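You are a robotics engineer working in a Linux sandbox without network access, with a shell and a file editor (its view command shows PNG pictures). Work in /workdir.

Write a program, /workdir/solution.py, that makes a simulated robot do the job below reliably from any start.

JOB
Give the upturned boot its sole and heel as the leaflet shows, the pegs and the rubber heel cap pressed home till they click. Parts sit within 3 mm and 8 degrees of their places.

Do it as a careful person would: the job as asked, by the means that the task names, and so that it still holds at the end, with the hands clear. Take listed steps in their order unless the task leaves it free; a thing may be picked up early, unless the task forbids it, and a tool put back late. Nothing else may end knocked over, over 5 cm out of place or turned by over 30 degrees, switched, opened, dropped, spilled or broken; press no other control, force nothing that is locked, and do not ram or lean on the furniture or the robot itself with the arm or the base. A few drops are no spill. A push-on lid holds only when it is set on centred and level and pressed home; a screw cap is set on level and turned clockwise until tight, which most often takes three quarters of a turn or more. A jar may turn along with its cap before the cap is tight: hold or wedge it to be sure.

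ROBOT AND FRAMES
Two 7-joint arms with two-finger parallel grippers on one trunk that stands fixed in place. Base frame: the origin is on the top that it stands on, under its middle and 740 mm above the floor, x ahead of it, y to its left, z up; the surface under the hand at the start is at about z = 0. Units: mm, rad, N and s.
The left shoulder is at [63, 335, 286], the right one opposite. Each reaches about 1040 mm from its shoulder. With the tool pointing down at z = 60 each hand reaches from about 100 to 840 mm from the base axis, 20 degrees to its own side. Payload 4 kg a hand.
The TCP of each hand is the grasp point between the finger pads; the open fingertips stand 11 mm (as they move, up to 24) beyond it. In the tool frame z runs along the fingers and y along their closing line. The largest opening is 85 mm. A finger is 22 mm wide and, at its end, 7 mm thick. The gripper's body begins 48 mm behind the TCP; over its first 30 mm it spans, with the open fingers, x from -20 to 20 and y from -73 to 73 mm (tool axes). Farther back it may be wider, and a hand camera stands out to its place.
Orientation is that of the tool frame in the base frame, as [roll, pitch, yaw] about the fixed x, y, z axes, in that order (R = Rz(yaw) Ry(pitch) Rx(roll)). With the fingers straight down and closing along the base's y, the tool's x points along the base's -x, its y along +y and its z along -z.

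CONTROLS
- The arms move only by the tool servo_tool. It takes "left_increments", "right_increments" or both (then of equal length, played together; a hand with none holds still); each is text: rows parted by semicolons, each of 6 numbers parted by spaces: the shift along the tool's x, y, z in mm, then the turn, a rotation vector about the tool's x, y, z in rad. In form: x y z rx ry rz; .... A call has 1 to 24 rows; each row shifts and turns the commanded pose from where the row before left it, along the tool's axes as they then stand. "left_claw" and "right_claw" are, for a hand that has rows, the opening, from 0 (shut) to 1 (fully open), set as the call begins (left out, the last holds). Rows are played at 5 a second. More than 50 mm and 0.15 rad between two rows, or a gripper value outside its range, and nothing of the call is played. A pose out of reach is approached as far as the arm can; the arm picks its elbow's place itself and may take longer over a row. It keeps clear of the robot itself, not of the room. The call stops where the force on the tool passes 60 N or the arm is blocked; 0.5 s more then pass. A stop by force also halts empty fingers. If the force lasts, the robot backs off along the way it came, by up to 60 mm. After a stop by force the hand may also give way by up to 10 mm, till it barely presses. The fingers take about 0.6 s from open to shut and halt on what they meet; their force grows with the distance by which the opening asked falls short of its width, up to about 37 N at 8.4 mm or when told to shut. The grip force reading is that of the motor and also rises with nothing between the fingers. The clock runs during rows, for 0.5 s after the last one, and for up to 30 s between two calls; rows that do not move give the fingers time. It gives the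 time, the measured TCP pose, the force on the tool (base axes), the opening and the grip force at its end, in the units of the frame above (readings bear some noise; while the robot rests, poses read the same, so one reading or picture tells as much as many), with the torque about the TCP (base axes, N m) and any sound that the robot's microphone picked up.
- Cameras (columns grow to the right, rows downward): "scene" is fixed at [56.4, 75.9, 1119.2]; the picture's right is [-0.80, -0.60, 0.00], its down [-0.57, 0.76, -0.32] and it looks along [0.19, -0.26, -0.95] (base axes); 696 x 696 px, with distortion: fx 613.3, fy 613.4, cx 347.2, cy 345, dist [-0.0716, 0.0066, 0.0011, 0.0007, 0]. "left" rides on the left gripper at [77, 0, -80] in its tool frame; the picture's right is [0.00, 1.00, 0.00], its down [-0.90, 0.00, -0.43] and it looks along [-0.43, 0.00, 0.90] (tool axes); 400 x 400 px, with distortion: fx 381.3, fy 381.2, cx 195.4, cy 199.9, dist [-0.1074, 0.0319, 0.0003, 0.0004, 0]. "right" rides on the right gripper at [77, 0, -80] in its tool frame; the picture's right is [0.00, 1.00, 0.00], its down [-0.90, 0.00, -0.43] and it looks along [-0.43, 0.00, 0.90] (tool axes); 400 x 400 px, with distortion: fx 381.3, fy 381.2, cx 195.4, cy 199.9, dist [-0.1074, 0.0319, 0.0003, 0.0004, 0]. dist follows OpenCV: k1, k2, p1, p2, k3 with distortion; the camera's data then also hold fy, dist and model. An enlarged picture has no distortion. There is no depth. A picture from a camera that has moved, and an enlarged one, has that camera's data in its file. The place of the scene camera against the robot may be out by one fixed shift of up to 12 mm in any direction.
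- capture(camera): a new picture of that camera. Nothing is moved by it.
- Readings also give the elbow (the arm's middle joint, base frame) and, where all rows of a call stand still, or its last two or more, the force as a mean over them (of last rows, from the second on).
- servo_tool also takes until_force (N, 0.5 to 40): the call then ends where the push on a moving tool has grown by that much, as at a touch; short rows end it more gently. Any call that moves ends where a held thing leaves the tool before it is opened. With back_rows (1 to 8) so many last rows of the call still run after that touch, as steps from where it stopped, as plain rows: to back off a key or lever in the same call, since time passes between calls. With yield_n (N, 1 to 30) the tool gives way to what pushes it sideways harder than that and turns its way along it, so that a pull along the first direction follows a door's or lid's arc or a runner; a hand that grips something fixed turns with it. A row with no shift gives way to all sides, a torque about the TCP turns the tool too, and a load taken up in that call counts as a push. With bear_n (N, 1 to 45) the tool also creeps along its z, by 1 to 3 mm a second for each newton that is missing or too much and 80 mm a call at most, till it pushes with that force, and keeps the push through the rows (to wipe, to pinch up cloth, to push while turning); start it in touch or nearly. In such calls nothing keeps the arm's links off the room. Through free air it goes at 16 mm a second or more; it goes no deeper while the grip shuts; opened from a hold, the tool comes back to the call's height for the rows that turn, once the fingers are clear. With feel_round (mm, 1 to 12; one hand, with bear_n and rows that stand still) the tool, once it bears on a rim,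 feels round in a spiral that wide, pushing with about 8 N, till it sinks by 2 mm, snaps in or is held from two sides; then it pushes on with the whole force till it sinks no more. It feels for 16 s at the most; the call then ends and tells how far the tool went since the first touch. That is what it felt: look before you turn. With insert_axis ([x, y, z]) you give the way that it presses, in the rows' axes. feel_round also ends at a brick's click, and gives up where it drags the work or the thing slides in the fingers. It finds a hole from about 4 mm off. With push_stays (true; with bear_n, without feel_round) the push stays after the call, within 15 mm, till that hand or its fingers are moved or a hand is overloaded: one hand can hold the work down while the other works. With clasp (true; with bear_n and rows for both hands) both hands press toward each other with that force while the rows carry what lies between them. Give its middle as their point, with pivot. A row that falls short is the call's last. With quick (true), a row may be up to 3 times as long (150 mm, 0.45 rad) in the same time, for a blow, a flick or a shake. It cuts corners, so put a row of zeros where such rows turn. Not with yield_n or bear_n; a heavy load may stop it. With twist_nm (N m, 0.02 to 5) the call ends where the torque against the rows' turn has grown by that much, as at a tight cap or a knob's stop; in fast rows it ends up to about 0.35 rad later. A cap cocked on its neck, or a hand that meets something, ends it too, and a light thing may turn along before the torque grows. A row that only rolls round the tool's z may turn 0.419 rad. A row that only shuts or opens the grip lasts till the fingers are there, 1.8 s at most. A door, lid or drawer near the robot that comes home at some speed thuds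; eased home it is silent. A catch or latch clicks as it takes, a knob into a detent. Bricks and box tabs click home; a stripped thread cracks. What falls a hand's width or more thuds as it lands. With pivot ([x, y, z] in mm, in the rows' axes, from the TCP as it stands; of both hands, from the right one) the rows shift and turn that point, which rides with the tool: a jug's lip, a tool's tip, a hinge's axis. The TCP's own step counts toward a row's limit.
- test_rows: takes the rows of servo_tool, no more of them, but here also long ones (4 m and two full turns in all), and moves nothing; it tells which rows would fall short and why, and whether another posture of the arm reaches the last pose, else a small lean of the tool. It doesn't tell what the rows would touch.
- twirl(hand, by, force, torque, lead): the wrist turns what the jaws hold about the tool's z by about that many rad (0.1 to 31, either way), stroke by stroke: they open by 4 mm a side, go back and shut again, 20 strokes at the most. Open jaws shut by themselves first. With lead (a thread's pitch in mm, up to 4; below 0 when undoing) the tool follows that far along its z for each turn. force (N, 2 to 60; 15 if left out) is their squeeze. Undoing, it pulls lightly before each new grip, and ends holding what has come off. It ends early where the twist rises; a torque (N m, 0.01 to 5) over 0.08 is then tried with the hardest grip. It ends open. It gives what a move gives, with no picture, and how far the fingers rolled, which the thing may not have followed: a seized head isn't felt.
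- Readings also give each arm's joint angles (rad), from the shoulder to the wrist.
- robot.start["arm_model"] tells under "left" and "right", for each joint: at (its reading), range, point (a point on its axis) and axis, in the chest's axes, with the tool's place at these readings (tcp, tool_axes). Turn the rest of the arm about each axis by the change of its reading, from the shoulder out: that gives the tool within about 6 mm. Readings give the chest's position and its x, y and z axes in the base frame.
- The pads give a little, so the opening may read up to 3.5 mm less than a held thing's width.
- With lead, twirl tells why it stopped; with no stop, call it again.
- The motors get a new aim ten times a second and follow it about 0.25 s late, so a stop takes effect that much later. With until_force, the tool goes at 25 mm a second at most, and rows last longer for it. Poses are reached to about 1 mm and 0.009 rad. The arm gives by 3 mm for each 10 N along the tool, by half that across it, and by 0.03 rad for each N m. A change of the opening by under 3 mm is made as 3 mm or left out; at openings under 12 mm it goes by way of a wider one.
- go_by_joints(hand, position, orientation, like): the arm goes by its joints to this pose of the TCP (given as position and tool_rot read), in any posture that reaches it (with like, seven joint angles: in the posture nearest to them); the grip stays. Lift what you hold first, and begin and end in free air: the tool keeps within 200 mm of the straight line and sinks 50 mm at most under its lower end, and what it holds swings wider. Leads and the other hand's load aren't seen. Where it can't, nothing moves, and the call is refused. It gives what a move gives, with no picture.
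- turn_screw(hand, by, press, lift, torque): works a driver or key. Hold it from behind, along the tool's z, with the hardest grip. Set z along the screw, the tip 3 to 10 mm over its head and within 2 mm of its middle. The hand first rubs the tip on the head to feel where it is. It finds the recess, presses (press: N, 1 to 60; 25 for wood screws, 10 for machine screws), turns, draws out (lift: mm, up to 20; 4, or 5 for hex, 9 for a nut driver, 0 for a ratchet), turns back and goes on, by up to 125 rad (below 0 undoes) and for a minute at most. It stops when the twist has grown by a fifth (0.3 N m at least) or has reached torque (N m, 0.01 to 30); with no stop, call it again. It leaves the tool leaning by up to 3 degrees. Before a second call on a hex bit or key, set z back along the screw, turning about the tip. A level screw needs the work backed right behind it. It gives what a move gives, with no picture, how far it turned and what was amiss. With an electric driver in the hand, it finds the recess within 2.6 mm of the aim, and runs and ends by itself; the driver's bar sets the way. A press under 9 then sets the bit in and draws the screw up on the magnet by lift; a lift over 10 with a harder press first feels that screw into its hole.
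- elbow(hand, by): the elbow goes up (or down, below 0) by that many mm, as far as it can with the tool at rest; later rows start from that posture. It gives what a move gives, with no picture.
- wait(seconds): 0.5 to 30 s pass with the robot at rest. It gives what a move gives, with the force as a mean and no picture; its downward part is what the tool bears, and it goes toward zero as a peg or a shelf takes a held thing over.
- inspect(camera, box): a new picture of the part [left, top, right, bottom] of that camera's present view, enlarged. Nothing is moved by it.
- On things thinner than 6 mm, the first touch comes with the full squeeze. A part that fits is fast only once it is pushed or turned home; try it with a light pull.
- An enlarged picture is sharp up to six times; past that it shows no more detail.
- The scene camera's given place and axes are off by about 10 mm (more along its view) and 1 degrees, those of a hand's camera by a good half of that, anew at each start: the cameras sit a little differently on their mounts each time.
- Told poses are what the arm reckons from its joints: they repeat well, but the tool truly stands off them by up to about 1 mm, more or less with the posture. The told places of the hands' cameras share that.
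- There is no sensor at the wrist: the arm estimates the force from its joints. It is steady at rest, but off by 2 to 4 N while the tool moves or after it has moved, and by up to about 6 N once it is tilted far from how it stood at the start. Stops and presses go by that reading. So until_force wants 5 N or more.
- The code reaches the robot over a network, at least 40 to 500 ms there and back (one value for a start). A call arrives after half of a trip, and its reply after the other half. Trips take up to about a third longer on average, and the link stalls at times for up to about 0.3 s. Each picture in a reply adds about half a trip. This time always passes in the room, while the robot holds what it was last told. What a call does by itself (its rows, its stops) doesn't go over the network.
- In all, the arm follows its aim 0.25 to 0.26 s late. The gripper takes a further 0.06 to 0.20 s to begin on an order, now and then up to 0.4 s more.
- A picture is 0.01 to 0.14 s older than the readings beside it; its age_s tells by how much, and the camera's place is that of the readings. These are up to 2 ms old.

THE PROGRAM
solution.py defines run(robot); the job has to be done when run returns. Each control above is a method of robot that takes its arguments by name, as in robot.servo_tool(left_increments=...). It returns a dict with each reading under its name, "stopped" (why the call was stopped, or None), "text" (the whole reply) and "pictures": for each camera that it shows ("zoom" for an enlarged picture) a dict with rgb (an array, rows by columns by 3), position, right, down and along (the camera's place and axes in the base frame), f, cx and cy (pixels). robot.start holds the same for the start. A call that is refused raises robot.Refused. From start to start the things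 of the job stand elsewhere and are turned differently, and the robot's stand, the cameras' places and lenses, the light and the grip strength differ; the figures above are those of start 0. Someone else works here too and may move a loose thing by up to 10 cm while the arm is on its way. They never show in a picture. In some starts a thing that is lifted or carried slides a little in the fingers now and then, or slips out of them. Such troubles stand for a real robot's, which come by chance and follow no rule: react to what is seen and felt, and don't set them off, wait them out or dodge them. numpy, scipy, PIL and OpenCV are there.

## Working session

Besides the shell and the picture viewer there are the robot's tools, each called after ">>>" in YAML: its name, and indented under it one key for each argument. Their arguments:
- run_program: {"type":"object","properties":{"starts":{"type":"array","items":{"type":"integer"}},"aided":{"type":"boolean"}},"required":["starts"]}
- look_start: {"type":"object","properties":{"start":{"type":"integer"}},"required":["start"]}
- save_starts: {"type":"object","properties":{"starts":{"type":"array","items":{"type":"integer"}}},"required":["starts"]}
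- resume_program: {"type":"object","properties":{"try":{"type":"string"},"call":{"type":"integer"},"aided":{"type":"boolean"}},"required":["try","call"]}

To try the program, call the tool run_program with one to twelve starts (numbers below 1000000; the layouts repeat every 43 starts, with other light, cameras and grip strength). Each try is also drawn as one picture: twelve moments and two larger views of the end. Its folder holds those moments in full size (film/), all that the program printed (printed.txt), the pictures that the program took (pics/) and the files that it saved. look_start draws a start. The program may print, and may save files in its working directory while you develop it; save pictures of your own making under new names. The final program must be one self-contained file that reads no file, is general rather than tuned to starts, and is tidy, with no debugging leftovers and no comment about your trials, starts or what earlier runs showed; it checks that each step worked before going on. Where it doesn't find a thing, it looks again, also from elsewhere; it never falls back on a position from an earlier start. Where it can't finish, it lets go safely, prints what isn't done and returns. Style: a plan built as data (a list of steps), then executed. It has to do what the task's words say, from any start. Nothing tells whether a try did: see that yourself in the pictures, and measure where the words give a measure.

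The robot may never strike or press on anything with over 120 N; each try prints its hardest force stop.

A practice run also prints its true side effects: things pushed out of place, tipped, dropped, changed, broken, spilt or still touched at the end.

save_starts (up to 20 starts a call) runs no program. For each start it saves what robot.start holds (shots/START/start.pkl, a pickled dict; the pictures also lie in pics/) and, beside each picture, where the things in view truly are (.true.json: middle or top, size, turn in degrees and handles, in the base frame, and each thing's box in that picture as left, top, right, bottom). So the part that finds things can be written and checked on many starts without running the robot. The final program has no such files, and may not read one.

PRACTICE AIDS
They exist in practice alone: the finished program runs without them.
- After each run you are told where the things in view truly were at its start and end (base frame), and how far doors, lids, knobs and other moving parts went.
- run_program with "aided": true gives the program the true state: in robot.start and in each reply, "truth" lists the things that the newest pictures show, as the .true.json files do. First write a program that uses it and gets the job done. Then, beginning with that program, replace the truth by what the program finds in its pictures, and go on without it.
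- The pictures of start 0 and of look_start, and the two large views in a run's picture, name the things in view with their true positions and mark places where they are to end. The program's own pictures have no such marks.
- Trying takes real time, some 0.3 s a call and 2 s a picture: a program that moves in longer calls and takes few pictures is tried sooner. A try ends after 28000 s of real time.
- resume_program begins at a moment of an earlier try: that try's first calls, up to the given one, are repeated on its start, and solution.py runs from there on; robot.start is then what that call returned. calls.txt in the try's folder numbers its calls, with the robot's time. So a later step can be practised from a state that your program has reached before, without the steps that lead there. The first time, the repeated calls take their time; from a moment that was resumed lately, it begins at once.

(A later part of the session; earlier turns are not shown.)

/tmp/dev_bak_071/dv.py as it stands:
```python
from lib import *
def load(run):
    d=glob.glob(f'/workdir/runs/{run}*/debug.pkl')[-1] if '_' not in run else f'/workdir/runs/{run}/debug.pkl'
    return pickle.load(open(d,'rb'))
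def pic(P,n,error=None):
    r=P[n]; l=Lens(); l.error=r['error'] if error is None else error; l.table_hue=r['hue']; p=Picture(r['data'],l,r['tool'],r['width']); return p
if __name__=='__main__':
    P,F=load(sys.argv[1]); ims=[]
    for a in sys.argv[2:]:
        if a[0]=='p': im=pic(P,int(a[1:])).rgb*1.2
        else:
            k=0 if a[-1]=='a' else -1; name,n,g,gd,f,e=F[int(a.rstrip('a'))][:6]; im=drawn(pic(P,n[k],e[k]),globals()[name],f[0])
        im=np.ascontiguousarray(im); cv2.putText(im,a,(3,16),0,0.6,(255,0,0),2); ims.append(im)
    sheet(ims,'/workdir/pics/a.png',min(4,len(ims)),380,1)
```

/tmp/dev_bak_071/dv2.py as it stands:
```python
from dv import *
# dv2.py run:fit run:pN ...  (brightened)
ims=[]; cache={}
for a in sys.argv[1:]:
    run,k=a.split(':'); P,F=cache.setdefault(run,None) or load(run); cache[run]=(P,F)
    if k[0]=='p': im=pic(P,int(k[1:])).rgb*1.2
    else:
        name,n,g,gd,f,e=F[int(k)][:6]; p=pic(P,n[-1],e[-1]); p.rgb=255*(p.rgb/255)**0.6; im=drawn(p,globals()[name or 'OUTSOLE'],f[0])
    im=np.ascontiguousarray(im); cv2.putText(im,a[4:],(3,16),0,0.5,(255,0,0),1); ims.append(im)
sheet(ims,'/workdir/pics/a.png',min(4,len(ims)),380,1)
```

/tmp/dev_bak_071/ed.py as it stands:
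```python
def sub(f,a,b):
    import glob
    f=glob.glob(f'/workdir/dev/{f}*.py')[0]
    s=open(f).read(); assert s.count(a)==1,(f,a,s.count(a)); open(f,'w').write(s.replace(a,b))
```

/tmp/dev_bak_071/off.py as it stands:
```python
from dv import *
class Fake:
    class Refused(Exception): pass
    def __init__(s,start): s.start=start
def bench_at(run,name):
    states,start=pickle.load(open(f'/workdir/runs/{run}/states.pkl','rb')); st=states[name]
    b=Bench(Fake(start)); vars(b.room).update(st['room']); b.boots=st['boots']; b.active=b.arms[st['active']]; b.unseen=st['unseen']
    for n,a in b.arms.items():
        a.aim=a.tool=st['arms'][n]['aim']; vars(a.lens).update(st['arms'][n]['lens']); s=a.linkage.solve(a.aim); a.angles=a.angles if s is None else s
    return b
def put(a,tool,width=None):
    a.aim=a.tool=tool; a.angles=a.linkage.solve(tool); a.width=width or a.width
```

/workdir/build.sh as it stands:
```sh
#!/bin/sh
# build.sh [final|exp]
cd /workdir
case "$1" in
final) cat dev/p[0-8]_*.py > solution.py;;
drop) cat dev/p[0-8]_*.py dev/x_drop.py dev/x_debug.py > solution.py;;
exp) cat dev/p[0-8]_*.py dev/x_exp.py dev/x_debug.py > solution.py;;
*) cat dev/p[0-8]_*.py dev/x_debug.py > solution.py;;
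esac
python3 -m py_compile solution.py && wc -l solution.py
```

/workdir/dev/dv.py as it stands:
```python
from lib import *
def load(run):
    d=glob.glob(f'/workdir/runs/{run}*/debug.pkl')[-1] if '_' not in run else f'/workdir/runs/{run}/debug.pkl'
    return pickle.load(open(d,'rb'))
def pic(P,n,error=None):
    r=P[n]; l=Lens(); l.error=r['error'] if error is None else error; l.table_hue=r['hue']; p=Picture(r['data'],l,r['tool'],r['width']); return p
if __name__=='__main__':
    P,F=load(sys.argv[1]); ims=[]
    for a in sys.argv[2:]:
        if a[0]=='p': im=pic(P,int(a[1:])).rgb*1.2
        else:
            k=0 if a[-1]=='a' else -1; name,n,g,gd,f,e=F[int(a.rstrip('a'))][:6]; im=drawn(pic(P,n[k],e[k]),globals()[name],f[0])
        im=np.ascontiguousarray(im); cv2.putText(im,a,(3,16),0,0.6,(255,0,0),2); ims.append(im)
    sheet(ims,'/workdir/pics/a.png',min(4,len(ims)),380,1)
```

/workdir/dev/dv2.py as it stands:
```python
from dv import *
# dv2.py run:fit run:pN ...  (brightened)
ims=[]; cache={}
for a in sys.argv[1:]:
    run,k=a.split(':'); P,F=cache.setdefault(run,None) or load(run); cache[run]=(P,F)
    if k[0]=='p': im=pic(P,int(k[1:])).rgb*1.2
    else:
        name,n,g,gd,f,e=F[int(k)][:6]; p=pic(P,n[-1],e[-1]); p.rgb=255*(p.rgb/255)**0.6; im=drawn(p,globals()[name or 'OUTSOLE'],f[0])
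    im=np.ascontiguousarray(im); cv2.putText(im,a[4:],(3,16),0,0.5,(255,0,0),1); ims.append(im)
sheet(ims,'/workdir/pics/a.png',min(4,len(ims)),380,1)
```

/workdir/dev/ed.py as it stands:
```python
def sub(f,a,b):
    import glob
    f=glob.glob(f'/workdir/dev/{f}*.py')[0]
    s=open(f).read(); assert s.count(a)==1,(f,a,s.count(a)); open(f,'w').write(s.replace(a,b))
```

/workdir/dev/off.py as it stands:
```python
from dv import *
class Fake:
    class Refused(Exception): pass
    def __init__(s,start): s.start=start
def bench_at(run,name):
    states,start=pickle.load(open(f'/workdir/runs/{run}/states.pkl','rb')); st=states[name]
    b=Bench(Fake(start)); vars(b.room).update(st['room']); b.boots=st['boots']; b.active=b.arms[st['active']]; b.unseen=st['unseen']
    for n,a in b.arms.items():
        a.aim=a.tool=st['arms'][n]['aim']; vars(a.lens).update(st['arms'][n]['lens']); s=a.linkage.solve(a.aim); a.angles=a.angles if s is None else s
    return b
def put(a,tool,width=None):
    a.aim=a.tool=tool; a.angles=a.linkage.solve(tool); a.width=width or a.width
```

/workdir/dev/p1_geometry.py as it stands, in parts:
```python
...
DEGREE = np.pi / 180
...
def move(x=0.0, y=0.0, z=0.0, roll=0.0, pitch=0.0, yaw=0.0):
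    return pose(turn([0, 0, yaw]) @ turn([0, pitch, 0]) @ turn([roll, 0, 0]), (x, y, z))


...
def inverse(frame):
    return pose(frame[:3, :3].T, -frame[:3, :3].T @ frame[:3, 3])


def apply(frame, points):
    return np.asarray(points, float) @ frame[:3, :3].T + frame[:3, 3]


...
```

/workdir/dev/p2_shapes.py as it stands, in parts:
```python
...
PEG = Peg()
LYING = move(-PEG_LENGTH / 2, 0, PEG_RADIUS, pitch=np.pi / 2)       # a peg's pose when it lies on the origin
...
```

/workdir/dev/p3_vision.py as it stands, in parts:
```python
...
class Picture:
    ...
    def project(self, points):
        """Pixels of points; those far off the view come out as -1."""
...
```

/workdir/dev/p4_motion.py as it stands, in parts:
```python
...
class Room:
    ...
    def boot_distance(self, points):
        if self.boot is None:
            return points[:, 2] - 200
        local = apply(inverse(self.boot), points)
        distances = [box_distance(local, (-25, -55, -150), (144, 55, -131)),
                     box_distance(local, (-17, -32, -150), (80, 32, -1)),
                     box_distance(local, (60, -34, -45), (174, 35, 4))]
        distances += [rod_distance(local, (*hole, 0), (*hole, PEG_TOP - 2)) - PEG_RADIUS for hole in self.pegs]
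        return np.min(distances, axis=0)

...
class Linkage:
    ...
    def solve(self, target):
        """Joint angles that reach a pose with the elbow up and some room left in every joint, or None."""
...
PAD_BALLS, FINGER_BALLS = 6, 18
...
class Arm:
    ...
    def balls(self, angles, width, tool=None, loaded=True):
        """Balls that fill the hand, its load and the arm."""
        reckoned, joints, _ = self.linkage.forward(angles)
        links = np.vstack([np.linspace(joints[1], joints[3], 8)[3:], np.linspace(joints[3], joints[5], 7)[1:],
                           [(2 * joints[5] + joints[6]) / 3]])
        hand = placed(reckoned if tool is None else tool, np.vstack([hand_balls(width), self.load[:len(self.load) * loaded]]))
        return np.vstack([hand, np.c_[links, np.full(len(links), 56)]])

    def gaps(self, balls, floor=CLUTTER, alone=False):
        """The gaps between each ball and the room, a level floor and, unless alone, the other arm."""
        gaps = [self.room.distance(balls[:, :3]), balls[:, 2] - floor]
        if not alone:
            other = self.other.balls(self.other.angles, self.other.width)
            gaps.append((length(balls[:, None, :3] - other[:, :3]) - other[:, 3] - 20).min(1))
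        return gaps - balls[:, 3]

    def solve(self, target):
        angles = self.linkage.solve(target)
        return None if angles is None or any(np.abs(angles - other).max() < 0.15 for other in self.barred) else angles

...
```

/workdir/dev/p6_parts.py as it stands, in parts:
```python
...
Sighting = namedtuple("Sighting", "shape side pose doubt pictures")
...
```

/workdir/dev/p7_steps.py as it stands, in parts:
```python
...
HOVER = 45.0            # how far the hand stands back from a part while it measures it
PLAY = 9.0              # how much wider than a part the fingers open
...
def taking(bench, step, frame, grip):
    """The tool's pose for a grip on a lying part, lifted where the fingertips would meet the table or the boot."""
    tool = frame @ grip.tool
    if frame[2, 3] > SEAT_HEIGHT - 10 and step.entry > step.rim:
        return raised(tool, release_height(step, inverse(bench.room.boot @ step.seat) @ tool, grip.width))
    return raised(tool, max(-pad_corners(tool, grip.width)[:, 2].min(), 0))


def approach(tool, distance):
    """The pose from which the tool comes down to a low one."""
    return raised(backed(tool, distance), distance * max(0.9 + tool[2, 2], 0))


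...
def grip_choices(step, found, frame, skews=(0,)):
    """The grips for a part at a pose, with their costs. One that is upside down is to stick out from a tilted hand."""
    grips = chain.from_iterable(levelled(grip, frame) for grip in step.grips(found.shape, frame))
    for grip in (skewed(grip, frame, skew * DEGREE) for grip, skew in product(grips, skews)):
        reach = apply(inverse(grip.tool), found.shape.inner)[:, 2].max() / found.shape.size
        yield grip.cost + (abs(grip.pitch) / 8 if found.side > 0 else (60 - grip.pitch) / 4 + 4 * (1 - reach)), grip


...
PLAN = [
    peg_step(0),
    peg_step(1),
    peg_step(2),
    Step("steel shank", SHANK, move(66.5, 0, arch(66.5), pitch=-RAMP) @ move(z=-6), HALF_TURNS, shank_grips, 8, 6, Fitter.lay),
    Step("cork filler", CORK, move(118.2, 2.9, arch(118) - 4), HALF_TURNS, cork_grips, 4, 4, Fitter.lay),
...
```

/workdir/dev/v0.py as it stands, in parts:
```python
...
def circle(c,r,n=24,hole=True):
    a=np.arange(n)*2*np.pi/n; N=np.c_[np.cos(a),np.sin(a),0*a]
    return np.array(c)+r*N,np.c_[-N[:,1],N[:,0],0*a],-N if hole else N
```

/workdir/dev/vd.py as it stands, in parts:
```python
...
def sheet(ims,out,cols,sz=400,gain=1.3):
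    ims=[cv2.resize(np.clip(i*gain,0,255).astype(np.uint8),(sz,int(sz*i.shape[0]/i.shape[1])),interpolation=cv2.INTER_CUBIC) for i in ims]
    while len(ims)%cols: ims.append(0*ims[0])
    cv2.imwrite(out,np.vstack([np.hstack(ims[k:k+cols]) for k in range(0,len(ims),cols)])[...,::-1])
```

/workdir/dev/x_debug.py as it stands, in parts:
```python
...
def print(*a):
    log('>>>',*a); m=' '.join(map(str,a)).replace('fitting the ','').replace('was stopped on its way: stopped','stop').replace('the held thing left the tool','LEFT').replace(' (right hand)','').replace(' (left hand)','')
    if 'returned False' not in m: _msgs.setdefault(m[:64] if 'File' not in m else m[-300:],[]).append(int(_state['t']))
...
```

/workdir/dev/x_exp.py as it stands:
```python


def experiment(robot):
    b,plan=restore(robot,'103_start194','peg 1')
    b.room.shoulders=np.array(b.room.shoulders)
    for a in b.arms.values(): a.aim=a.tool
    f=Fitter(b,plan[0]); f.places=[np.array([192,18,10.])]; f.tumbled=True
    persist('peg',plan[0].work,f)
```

>>> resume_program:
  try: "103_start194"
  call: 62

```text
start 194: the program ran to its end; ended at 618 s after 183 calls; force stops 0; side effects: none; picture: runs/105_start194/film.png
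truly, at the start (base frame, mm): leather midsole middle [439.0, 434.0, 17.0], turned 63.0 degrees; rubber outsole middle [257.0, 321.0, 16.0], turned -126.0 degrees; brown heel lift middle [406.0, -258.0, 19.0], turned -93.0 degrees; cream heel lift middle [414.0, -89.0, 19.0], turned -93.0 degrees; red heel lift middle [410.0, -174.0, 19.0], turned -93.0 degrees; steel shank middle [315.0, -86.0, 19.0], turned -93.0 degrees; cork filler middle [311.0, -170.0, 19.0], turned -93.0 degrees; rubber heel cap middle [306.0, -255.0, 21.0], turned -93.0 degrees; heel board middle [356.0, -172.0, 9.0], turned -93.0 degrees; leaflet middle [594.0, 26.0, 133.0], turned -89.0 degrees
truly, at the end (base frame, mm): leather midsole middle [439.0, 434.0, 17.0], turned 63.0 degrees; rubber outsole middle [257.0, 321.0, 16.0], turned -126.0 degrees; steel shank middle [315.0, -86.0, 19.0], turned -93.0 degrees; beech peg middle [200.0, 19.0, 3.0], turned 5.0 degrees; peg block middle [153.0, -113.0, 8.0], turned -81.0 degrees; heel board middle [356.0, -172.0, 9.0], turned -93.0 degrees; sole board middle [346.0, 346.0, 14.0], turned -84.0 degrees; leaflet middle [594.0, 26.0, 133.0], turned -89.0 degrees
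peg 1: drag_out @181x12 | peg: no hand could take it where it lay @199x12 | peg 1: press @201x11 | py", line 2114, in persist
    def persist(name,attempt,*a): return _persist(name,_tr(attempt),*a)
                                         ~~~~~~~~^^^^^^^^^^^^^^^^^^^^^^
  File "solution.py", line 1947, in persist
    raise Trouble(f"{name} did not succeed")
<run_path>.Trouble: peg did not succeed
 @618
```

```bash
cd /workdir; grep -v " fit" runs/105_start194/log.txt | sed -E 's/ +/ /g' | cut -c1-190 | head -18; cd dev; cat > /tmp/t1.py <<'EOF'
from off import *
b=bench_at('103_start194','peg 1'); step=PLAN[0]; boot=b.room.boot; b.room.shoulders=np.array(b.room.shoulders)
frame=move(192,18,0,yaw=95*DEGREE)@LYING
found=Sighting(PEG,1,frame,None,[]); out=[]
for (c,g),a in product(sorted(grip_choices(step,found,frame,(0,10,-10)),key=first),b.arms.values()):
    t=taking(b,step,frame,g); q=a.solve(t); q2=a.solve(approach(t,HOVER))
    s=''; m=99
    for qq,tt in ((q,t),(q2,approach(t,HOVER))):
        if qq is None: m=-99; continue
        G=a.gaps(a.balls(qq,g.width+PLAY,tt,loaded=False),floor=0,alone=True)[:,PAD_BALLS:]
        s+=' %s %s'%(G.min(1).round(),G.argmin(1)+PAD_BALLS); m=min(m,G.min())
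    out.append((m,a.name,g.width,g.pitch,round(np.degrees(g.skew)),t[:3,2].round(2),t[:3,0].round(2),s))
for o in sorted(out,key=lambda o:-o[0])[:24]: print(*o[1:])
EOF
PYTHONPATH=.:$PYTHONPATH python3 /tmp/t1.py
```

```text
STEP peg 1 call 5
 r reach t166 #7 [173.5 8.3 121. ] err [ 0.02 0.39 -0.05 -0.31 -0. 0.29] w0.0/25 F[ 0. -1. 0.] 
 r line t168 #8 [173.5 8.3 121. ] err [ 0.11 0.3 -0.13 -0.12 -0. -0.25] w85.3/0 F[ 0. -0. 1.] {'opening': 85.0} 
 r reach t182 #13 [182.2 14.4 97.1] err [-0.11 -0.13 0.29 -0.03 0.17 0.07] w85.3/0 F[ 2. -0. 2.] 
>>> peg 1: drag_out
 r line t186 #15 [182.2 14.4 97.1] err [-0.22 -0.04 0.09 -0.09 0.17 0.07] w0.0/24 F[ 1. -0. 2.] {'opening': 0.0} 
 r reach t191 #16 [185.2 31. 70.7] err [-0.34 0.21 0.15 0.1 0. 0.02] w0.0/23 F[ 1. -1. 3.] 
 r line t193 #17 [190.4 22.1 42.5] err [-0.29 -0.18 0.35 0.1 -0.11 0.02] w0.0/23 F[ 1. -1. 1.] {'until_force': 15.0} 
 r line t196 #18 [192.9 17.7 16.4] err [ -2.35 -0.05 -15.71 0.1 -0.11 0.02] w0.0/22 F[ 1. -3. 3.] {'until_force': 8.0} stopped in row 9 (right hand): the force on the tool changed by as much
 r line t198 #19 [168.9 59.3 28. ] err [ 0.63 -0.18 -0.21 0.06 -0.05 -0.09] w0.0/23 F[ 2. -2. 1.] {'until_force': 18.0} 
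 r line t199 #20 [161.2 72.6 70.3] err [ 0.75 -0.72 -0.69 0.12 0. -0.09] w0.0/23 F[ 2. -2. 1.] 
>>> peg: no hand could take it where it lay
 r line t201 #21 [161.2 72.6 105.3] err [ 0.57 0.47 -0.2 0.08 0. -0.03] w0.0/22 F[ 1. -2. 2.] {'until_force': 15.0} 
>>> peg 1: press
 r reach t204 #23 [253.1 106.7 211.1] err [ 0.42 -0.27 0.64 -0.18 -0.08 0.16] w0.0/23 F[ 3. -1. 2.] 
 r line t206 #24 [253.1 106.7 211.1] err [-0.36 0.23 -0.34 -0.18 -0.08 0.16] w85.3/0 F[ 2. -0. 2.] {'opening': 85.0} 
 r reach t210 #26 [256.8 107.6 211.1] err [ 0.05 0.58 0.18 0.08 -0.08 -0.08] w85.3/0 F[ 1. -1. 2.] 
 r reach t216 #29 [157.5 40. 112.8] err [-0.26 -0.05 0.15 0.01 0.11 -0.1 ] w85.3/0 F[ 1. -2. 0.] 
left 18 32 -35 [ 0.26  0.46 -0.85] [0.42 0.73 0.53]  [2. 8.] [ 8 12] [ 8. 48.] [33 12]
left 18 -32 -35 [ 0.26  0.46 -0.85] [-0.42 -0.73 -0.53]  [2. 8.] [12 14] [ 8. 48.] [33 14]
right 18 -20 45 [ 0.26 -0.22 -0.94] [-0.72  0.6  -0.34]  [2. 8.] [ 6 14] [11. 50.] [35 14]
left 18 -20 -45 [ 0.22  0.26 -0.94] [-0.6  -0.72 -0.34]  [1. 8.] [12 14] [20. 50.] [17 14]
right 18 -20 -45 [ 0.22  0.26 -0.94] [-0.6  -0.72 -0.34]  [1. 8.] [12 14] [20. 50.] [17 14]
right 18 -32 25 [ 0.26 -0.46 -0.85] [-0.42  0.73 -0.53]  [1. 8.] [ 8 14] [ 8. 48.] [33 14]
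right 18 32 25 [ 0.26 -0.46 -0.85] [ 0.42 -0.73  0.53]  [1. 8.] [12 12] [ 8. 48.] [33 12]
left 6.0 45 -10 [ 0.06  0.7  -0.71] [0.06 0.7  0.71]  [0. 6.] [ 6 12] [ 5. 47.] [11 12]
right 18 -20 35 [ 0.22 -0.26 -0.94] [-0.6   0.72 -0.34]  [0. 8.] [ 6 14] [19. 50.] [11 14]
right 6.0 -32 10 [ 0.14 -0.51 -0.85] [-0.22  0.82 -0.53]  [-0.  7.] [11 14] [ 6. 48.] [11  8]
right 6.0 32 10 [ 0.14 -0.51 -0.85] [ 0.22 -0.82  0.53]  [-0.  7.] [17 12] [ 6. 48.] [17  6]
left 18 -20 -35 [ 0.17  0.3  -0.94] [-0.47 -0.81 -0.34]  [-0.  8.] [12 14] [ 9. 50.] [17 14]
right 18 -20 -35 [ 0.17  0.3  -0.94] [-0.47 -0.81 -0.34]  [-0.  8.] [12 14] [ 9. 50.] [17 14]
left 6.0 45 -10 [ 0.06  0.7  -0.71] [0.06 0.7  0.71]  [-1.  6.] [ 6 12] [ 2. 47.] [38 12]
left 18 20 -35 [ 0.17  0.3  -0.94] [0.47 0.81 0.34]  [-1.  8.] [23 12] [ 9. 50.] [11 12]
right 18 20 -35 [ 0.17  0.3  -0.94] [0.47 0.81 0.34]  [-1.  8.] [23 12] [ 9. 50.] [11 12]
right 18 -20 25 [ 0.17 -0.3  -0.94] [-0.47  0.81 -0.34]  [-1.  8.] [ 6 14] [ 8. 50.] [11 14]
left 18 32 -25 [ 0.18  0.5  -0.85] [0.29 0.8  0.53]  [-1.  8.] [ 6 12] [ 8. 48.] [11 12]
left 18 -32 -25 [ 0.18  0.5  -0.85] [-0.29 -0.8  -0.53]  [-1.  8.] [14 14] [ 8. 48.] [17 14]
right 6.0 -32 10 [ 0.14 -0.51 -0.85] [-0.22  0.82 -0.53]  [-1.  7.] [11 14] [ 5. 48.] [11  8]
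right 6.0 32 10 [ 0.14 -0.51 -0.85] [ 0.22 -0.82  0.53]  [-1.  7.] [17 12] [ 5. 48.] [17  6]
left 18 20 -25 [ 0.12  0.32 -0.94] [0.32 0.88 0.34]  [-2.  8.] [ 6 12] [-0. 50.] [11 12]
right 18 20 -25 [ 0.12  0.32 -0.94] [0.32 0.88 0.34]  [-2.  8.] [ 6 12] [-0. 50.] [11 12]
left 18 -20 -25 [ 0.12  0.32 -0.94] [-0.32 -0.88 -0.34]  [-2.  8.] [14 14] [-0. 50.] [17 14]
```

```bash
cd /workdir/dev; cat > /tmp/t1.py <<'EOF'
from off import *
run='103_start194'
P,F=load(run); b=bench_at(run,'peg 1'); boot=b.room.boot
ims=[]
for n in (30,31,35,37):
    p=pic(P,n); im=np.ascontiguousarray(255*(p.rgb/255)**0.6)
    for lo,hi in (((-25,-55,-143),(144,55,-131)),((-17,-32,-131),(80,32,-1)),((60,-34,-45),(174,35,4))):
        C=np.array(list(product(*zip(lo,hi))),float)
        for i in range(8):
            for j in range(i):
                if np.sum(C[i]!=C[j])==1:
                    L=apply(boot,np.linspace(C[i],C[j],30)); ok=apply(inverse(p.camera),L)[:,2]>20
                    for u in p.project(L[ok]):
                        if np.abs(u).max()<2000: cv2.circle(im,tuple(np.round(u).astype(int).tolist()),1,(255,0,0),-1)
    ims.append(im)
sheet(ims,'/workdir/pics/a.png',2,600,1)
EOF
PYTHONPATH=.:$PYTHONPATH python3 /tmp/t1.py
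```

```text
(no output)
```

View /workdir/pics/a.png

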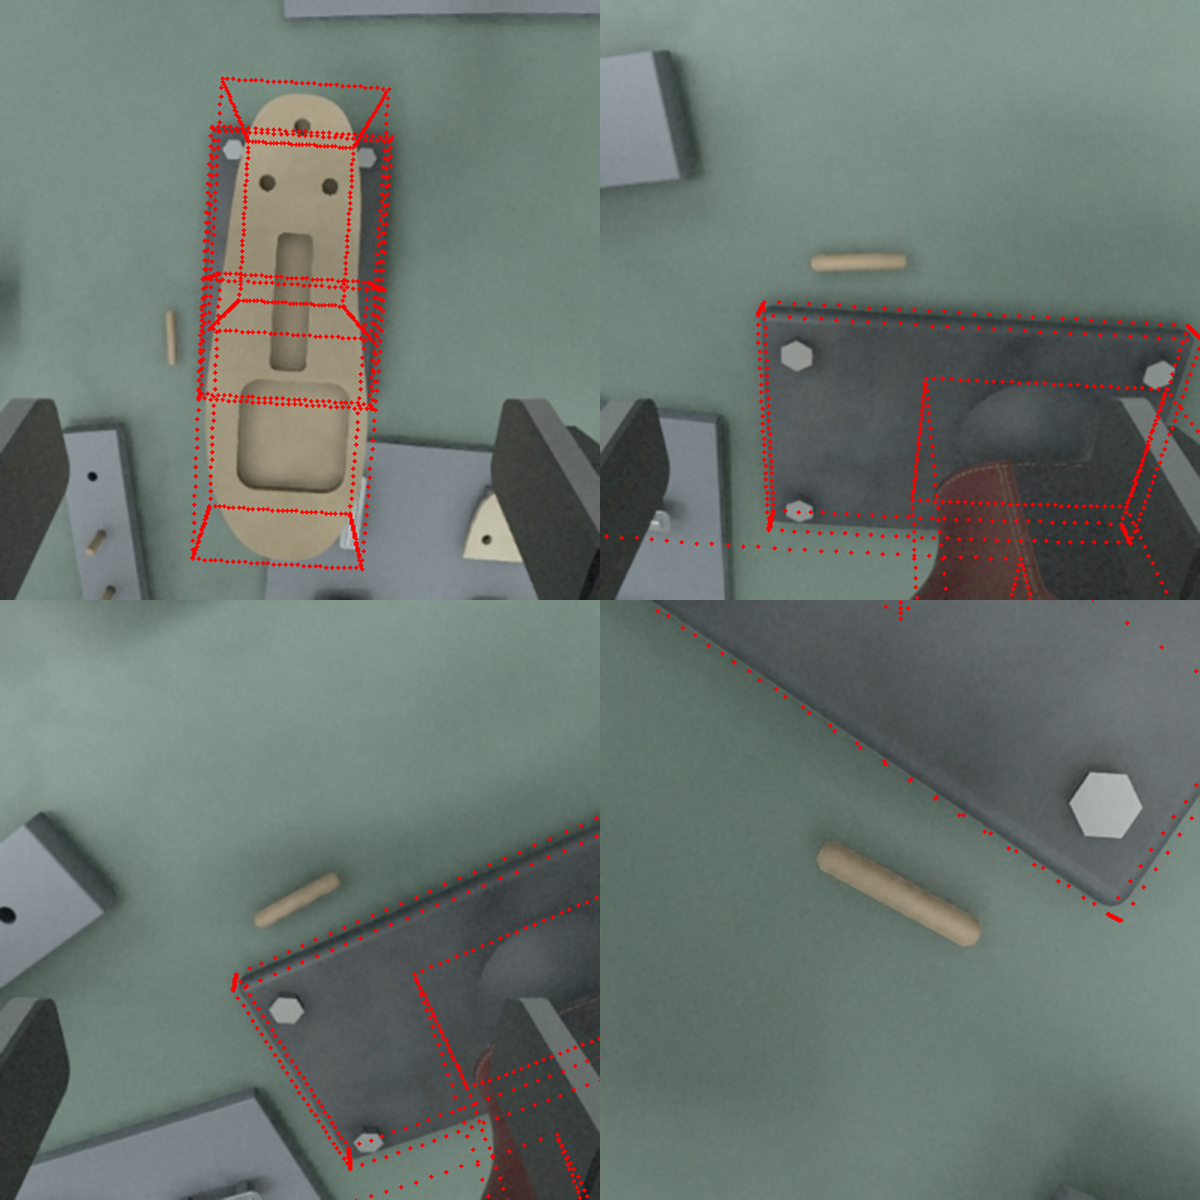

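```bash
cd /workdir/dev; cat > /tmp/e1.py <<'EOF'
from ed import *
sub('p4','(-25, -55, -150), (144, 55, -131)','(-21, -51, -150), (140, 51, -132)')
EOF
PYTHONPATH=.:$PYTHONPATH python3 /tmp/e1.py; cd ..; ./build.sh exp
```

```text
2120 solution.py
```

>>> resume_program:
  try: "103_start194"
  call: 62

```text
start 194: the program ran to its end; ended at 385 s after 90 calls; force stops 0; side effects: none; picture: runs/106_start194/film.png
truly, at the start (base frame, mm): leather midsole middle [439.0, 434.0, 17.0], turned 63.0 degrees; rubber outsole middle [257.0, 321.0, 16.0], turned -126.0 degrees; brown heel lift middle [406.0, -258.0, 19.0], turned -93.0 degrees; cream heel lift middle [414.0, -89.0, 19.0], turned -93.0 degrees; red heel lift middle [410.0, -174.0, 19.0], turned -93.0 degrees; steel shank middle [315.0, -86.0, 19.0], turned -93.0 degrees; cork filler middle [311.0, -170.0, 19.0], turned -93.0 degrees; rubber heel cap middle [306.0, -255.0, 21.0], turned -93.0 degrees; heel board middle [356.0, -172.0, 9.0], turned -93.0 degrees; leaflet middle [594.0, 26.0, 133.0], turned -89.0 degrees
truly, at the end (base frame, mm): leather midsole middle [439.0, 434.0, 17.0], turned 63.0 degrees; rubber outsole middle [257.0, 321.0, 16.0], turned -126.0 degrees; brown heel lift middle [406.0, -258.0, 19.0], turned -93.0 degrees; cream heel lift middle [414.0, -89.0, 19.0], turned -93.0 degrees; steel shank middle [315.0, -86.0, 19.0], turned -93.0 degrees; cork filler middle [311.0, -170.0, 19.0], turned -93.0 degrees; beech peg middle [16.0, 164.0, 3.0], turned 110.0 degrees; beech peg middle [255.0, 104.0, 152.0], turned -105.0 degrees; beech peg middle [159.0, -152.0, 21.0], turned -81.0 degrees; rubber heel cap middle [306.0, -255.0, 21.0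], turned -93.0 degrees; peg block middle [153.0, -113.0, 8.0], turned -81.0 degrees; sole board middle [346.0, 346.0, 14.0], turned -84.0 degrees; heel board middle [356.0, -172.0, 9.0], turned -93.0 degrees; leaflet middle [594.0, 26.0, 133.0], turned -89.0 degrees
peg: it does not lie where it was seen @225 | peg 1: press @227x2 | peg: the left hand stop in row 2: LEFT; the commanded pose is no @320
```

```bash
cd /workdir; grep -v " fit" runs/106_start194/log.txt | sed -E 's/err \[[^]]*\]//; s/ +/ /g' | cut -c1-150 | head -50
```

```text
STEP peg 1 call 5
 r reach t166 #7 [173.5 8.3 121. ] w0.0/25 F[-0. -1. 1.] 
 r line t168 #8 [173.5 8.3 121. ] w85.3/0 F[-0. -1. 1.] {'opening': 85.0} 
 r reach t182 #13 [182. 14.1 96.8] w85.3/0 F[ 1. -0. 2.] 
 grip left (-20.67 3.02 -4.11 | -14.00 -44.14 -170.16) pitch 45 cost 7.0 side 1 cpu 1.2
 r reach t197 #17 [ 215.9 -419.9 310. ] w85.3/0 F[ 1. -0. 1.] 
 l line t199 #18 [389.1 519.6 660.5] w14.8/0 F[ 3. -2. 0.] {'opening': 15.0} 
 l reach t225 #20 [188.9 -35.5 65.7] w14.8/0 F[ 1. -1. 1.] 
>>> peg: it does not lie where it was seen
 l line t227 #22 [188.9 -35.5 100.7] w14.8/0 F[ 3. -2. -0.] {'until_force': 15.0} 
>>> peg 1: press
 l reach t232 #24 [257. 104.9 211.8] w14.8/0 F[1. 0. 0.] 
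 l line t234 #25 [257. 104.9 211.8] w85.0/0 F[1. 1. 0.] {'opening': 85.0} 
 l reach t238 #27 [256.5 102.2 211.8] w85.0/0 F[1. 1. 0.] 
 l reach t244 #30 [171.5 29.7 112.6] w85.0/0 F[1. 1. 1.] 
 l reach t259 #35 [185. 26. 97.8] w85.0/0 F[1. 0. 1.] 
 grip left (-20.68 2.98 -4.11 | -14.00 -44.13 -170.01) pitch 45 cost 7.0 side 1 cpu 1.2
 l line t263 #37 [185. 26. 97.8] w15.1/0 F[1. 0. 1.] {'opening': 15.0} 
 route left 4 cpu 0.2
 l reach t284 #41 [188.4 -33.5 65.8] w15.1/0 F[ 2. -1. 1.] 
 l line t286 #43 [189.6 -18.1 47. ] w15.1/0 F[ 1. -2. 2.] {'until_force': 15.0} 
 l line t290 #44 [191.1 -1.6 21.4] w15.1/0 F[ 2. -2. 2.] {'until_force': 8.0} stopped in row 16 (left hand): the force on the tool changed by as much 
 l line t291 #45 [190.9 -4.1 21.8] w15.1/0 F[ 1. -1. 10.] 
 l line t297 #46 [190.9 -4.1 21.8] w5.8/4 F[ 1. -1. 11.] {'opening': 0.0} 
 l line t298 #47 [190.9 -4.1 31.8] w5.8/4 F[ 2. -2. 1.] 
 l line t300 #48 [160.9 -4.1 44.8] w5.8/4 F[ 4. -1. 0.] {'until_force': 15.0} 
 l line t301 #49 [160.9 -4.1 66.8] w5.8/4 F[ 2. -2. 1.] 
 l line t302 #50 [160.9 -4.1 66.8] w5.8/28 F[ 2. -2. 1.] {'opening': 3.5} 
 l reach t313 #53 [271.3 88.5 206.1] w5.8/28 F[ 0. -1. 2.] 
 l line t315 #55 [269.8 88.6 190.2] w5.8/29 F[1. 0. 2.] {'until_force': 10.0} 
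 l line t317 #56 [269.8 88.6 180.2] w5.8/28 F[0. 2. 4.] {'until_force': 8.0} stopped in row 7 (left hand): the force on the tool changed by as much as
 l line t318 #57 [271.2 88.6 190.2] w5.8/29 F[1. 1. 0.] {'until_force': 20.0} 
 l line t320 #58 [271.2 88.6 180.2] w5.8/29 F[1. 1. 4.] {'until_force': 8.0} stopped in row 6 (left hand): the force on the tool changed by as much as
 l line t320 #59 [268.4 88.6 190.2] w4.0/0 F[1. 0. 0.] {'until_force': 20.0} stopped in row 2 (left hand): the held thing left the tool; the commanded
>>> peg: the left hand was stopped on its way: stopped in row 2 (left hand): the held thing left the tool; the commanded pose is now the measured one
>>> peg 1: press
 l reach t325 #61 [252.2 101.9 211.6] w4.0/0 F[ 1. 0. -1.] 
 l line t327 #62 [252.2 101.9 211.6] w85.3/0 F[ 1. 0. -1.] {'opening': 85.0} 
 l reach t330 #64 [250.9 104.9 211.9] w85.3/0 F[1. 0. 1.] 
 l reach t333 #66 [256.7 82.2 265.9] w85.3/0 F[0. 1. 0.] 
 l reach t338 #68 [389.1 520.1 660. ] w85.3/0 F[ 3. -3. 1.] 
 r reach t349 #71 [204.4 130. 108.4] w85.3/0 F[ 2. -1. 2.] 
 r reach t354 #74 [ 158.1 -121.2 185.3] w85.3/0 F[ 1. -0. -0.] 
 grip right (-0.06 0.02 40.14 | 180.00 10.00 -15.00) pitch -10 cost 0.0 side 1 cpu 1.2
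 r line t358 #77 [ 158.1 -121.2 185.3] w14.8/0 F[ 1. -0. -0.] {'opening': 15.0} 
 r reach t364 #78 [ 153.7 -105.8 88. ] w14.8/0 F[ 1. -2. 2.] 
 r line t365 #80 [ 153.1 -109.4 67.3] w14.8/0 F[ 2. -1. 2.] {'until_force': 15.0} 
 r line t367 #81 [ 152.7 -113.4 43.7] w14.8/0 F[ 1. -2. 1.] {'until_force': 8.0} 
 r line t369 #82 [ 152.7 -113.4 43.7] w5.8/29 F[ 1. -2. 1.] {'opening': 0.0} 
 r line t371 #83 [ 152.7 -113.4 88.7] w5.8/29 F[ 2. -1. 0.] 
```

```bash
cd /workdir; awk '/t302 /,/t315 /' runs/106_start194/log.txt | sed -E 's/err \[[^]]*\]//; s/ +/ /g' | cut -c1-170; awk '/t225 /,/t227 /' runs/106_start194/log.txt | cut -c1-170; n=$(awk '/t302 /,/t315 /' runs/106_start194/log.txt | grep -o "fit[0-9]*" | sed 's/fit//' | tr '\n' ' '); m=$(awk '/t225 /,/t227 /' runs/106_start194/log.txt | grep -o "fit[0-9]*" | sed 's/fit//'); cd dev; python3 dv2.py $(for k in $m $n; do echo 106_start194:$k; done)
```

```text
 l line t302 #50 [160.9 -4.1 66.8] w5.8/28 F[ 2. -2. 1.] {'opening': 3.5} 
 fit36 PEG p[15] (161.85 3.12 43.52 | -169.20 88.82 -85.27) sup 0.84 moved [-0.2 -0.42 1.14 1.17 -0.75 -0.1 ]
 l reach t313 #53 [271.3 88.5 206.1] w5.8/28 F[ 0. -1. 2.] 
 fit37 PEG p[16] (256.44 104.31 196.16 | -180.00 0.61 135.00) sup 1.00 moved [-0.13 -0.04 0.92 0.08 -0.56 -0.02]
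 l line t315 #55 [269.8 88.6 190.2] w5.8/29 F[1. 0. 2.] {'until_force': 10.0} 
  l reach t225 #20 [188.9 -35.5  65.7] err [ 0.2  -0.23 -0.13 -0.12 -0.24  0.13] w14.8/0 F[ 1. -1.  1.]   
   fit3 PEG p[6, 7, 8] (194.00 3.60 -3.81 | 7.24 89.76 102.24) sup 0.37 moved [ 6.04  0.2   3.   -0.13 -0.18  0.02]
>>> peg: it does not lie where it was seen
  l line t227 #22 [188.9 -35.5 100.7] err [ 0.14 -0.13 -0.05 -0.12 -0.24  0.13] w14.8/0 F[ 3. -2. -0.] {'until_force': 15.0}  
```

View /workdir/pics/a.png

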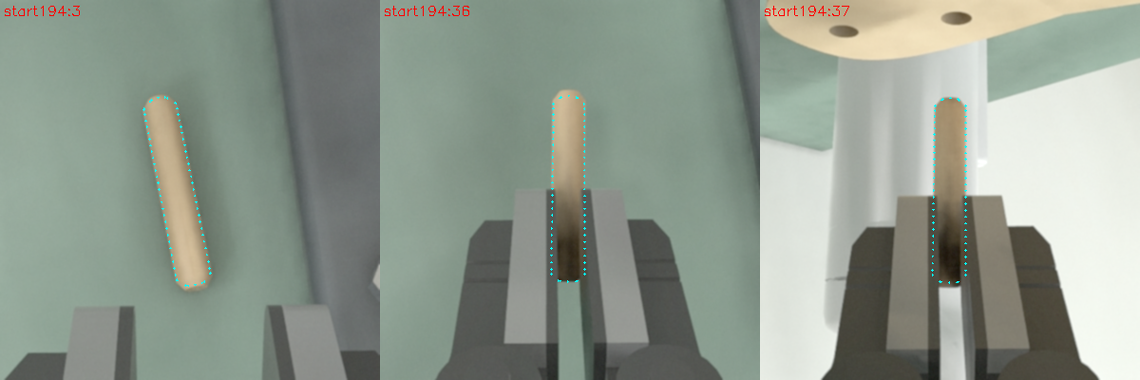

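```bash
cd /workdir; ./build.sh
```

```text
2112 solution.py
```

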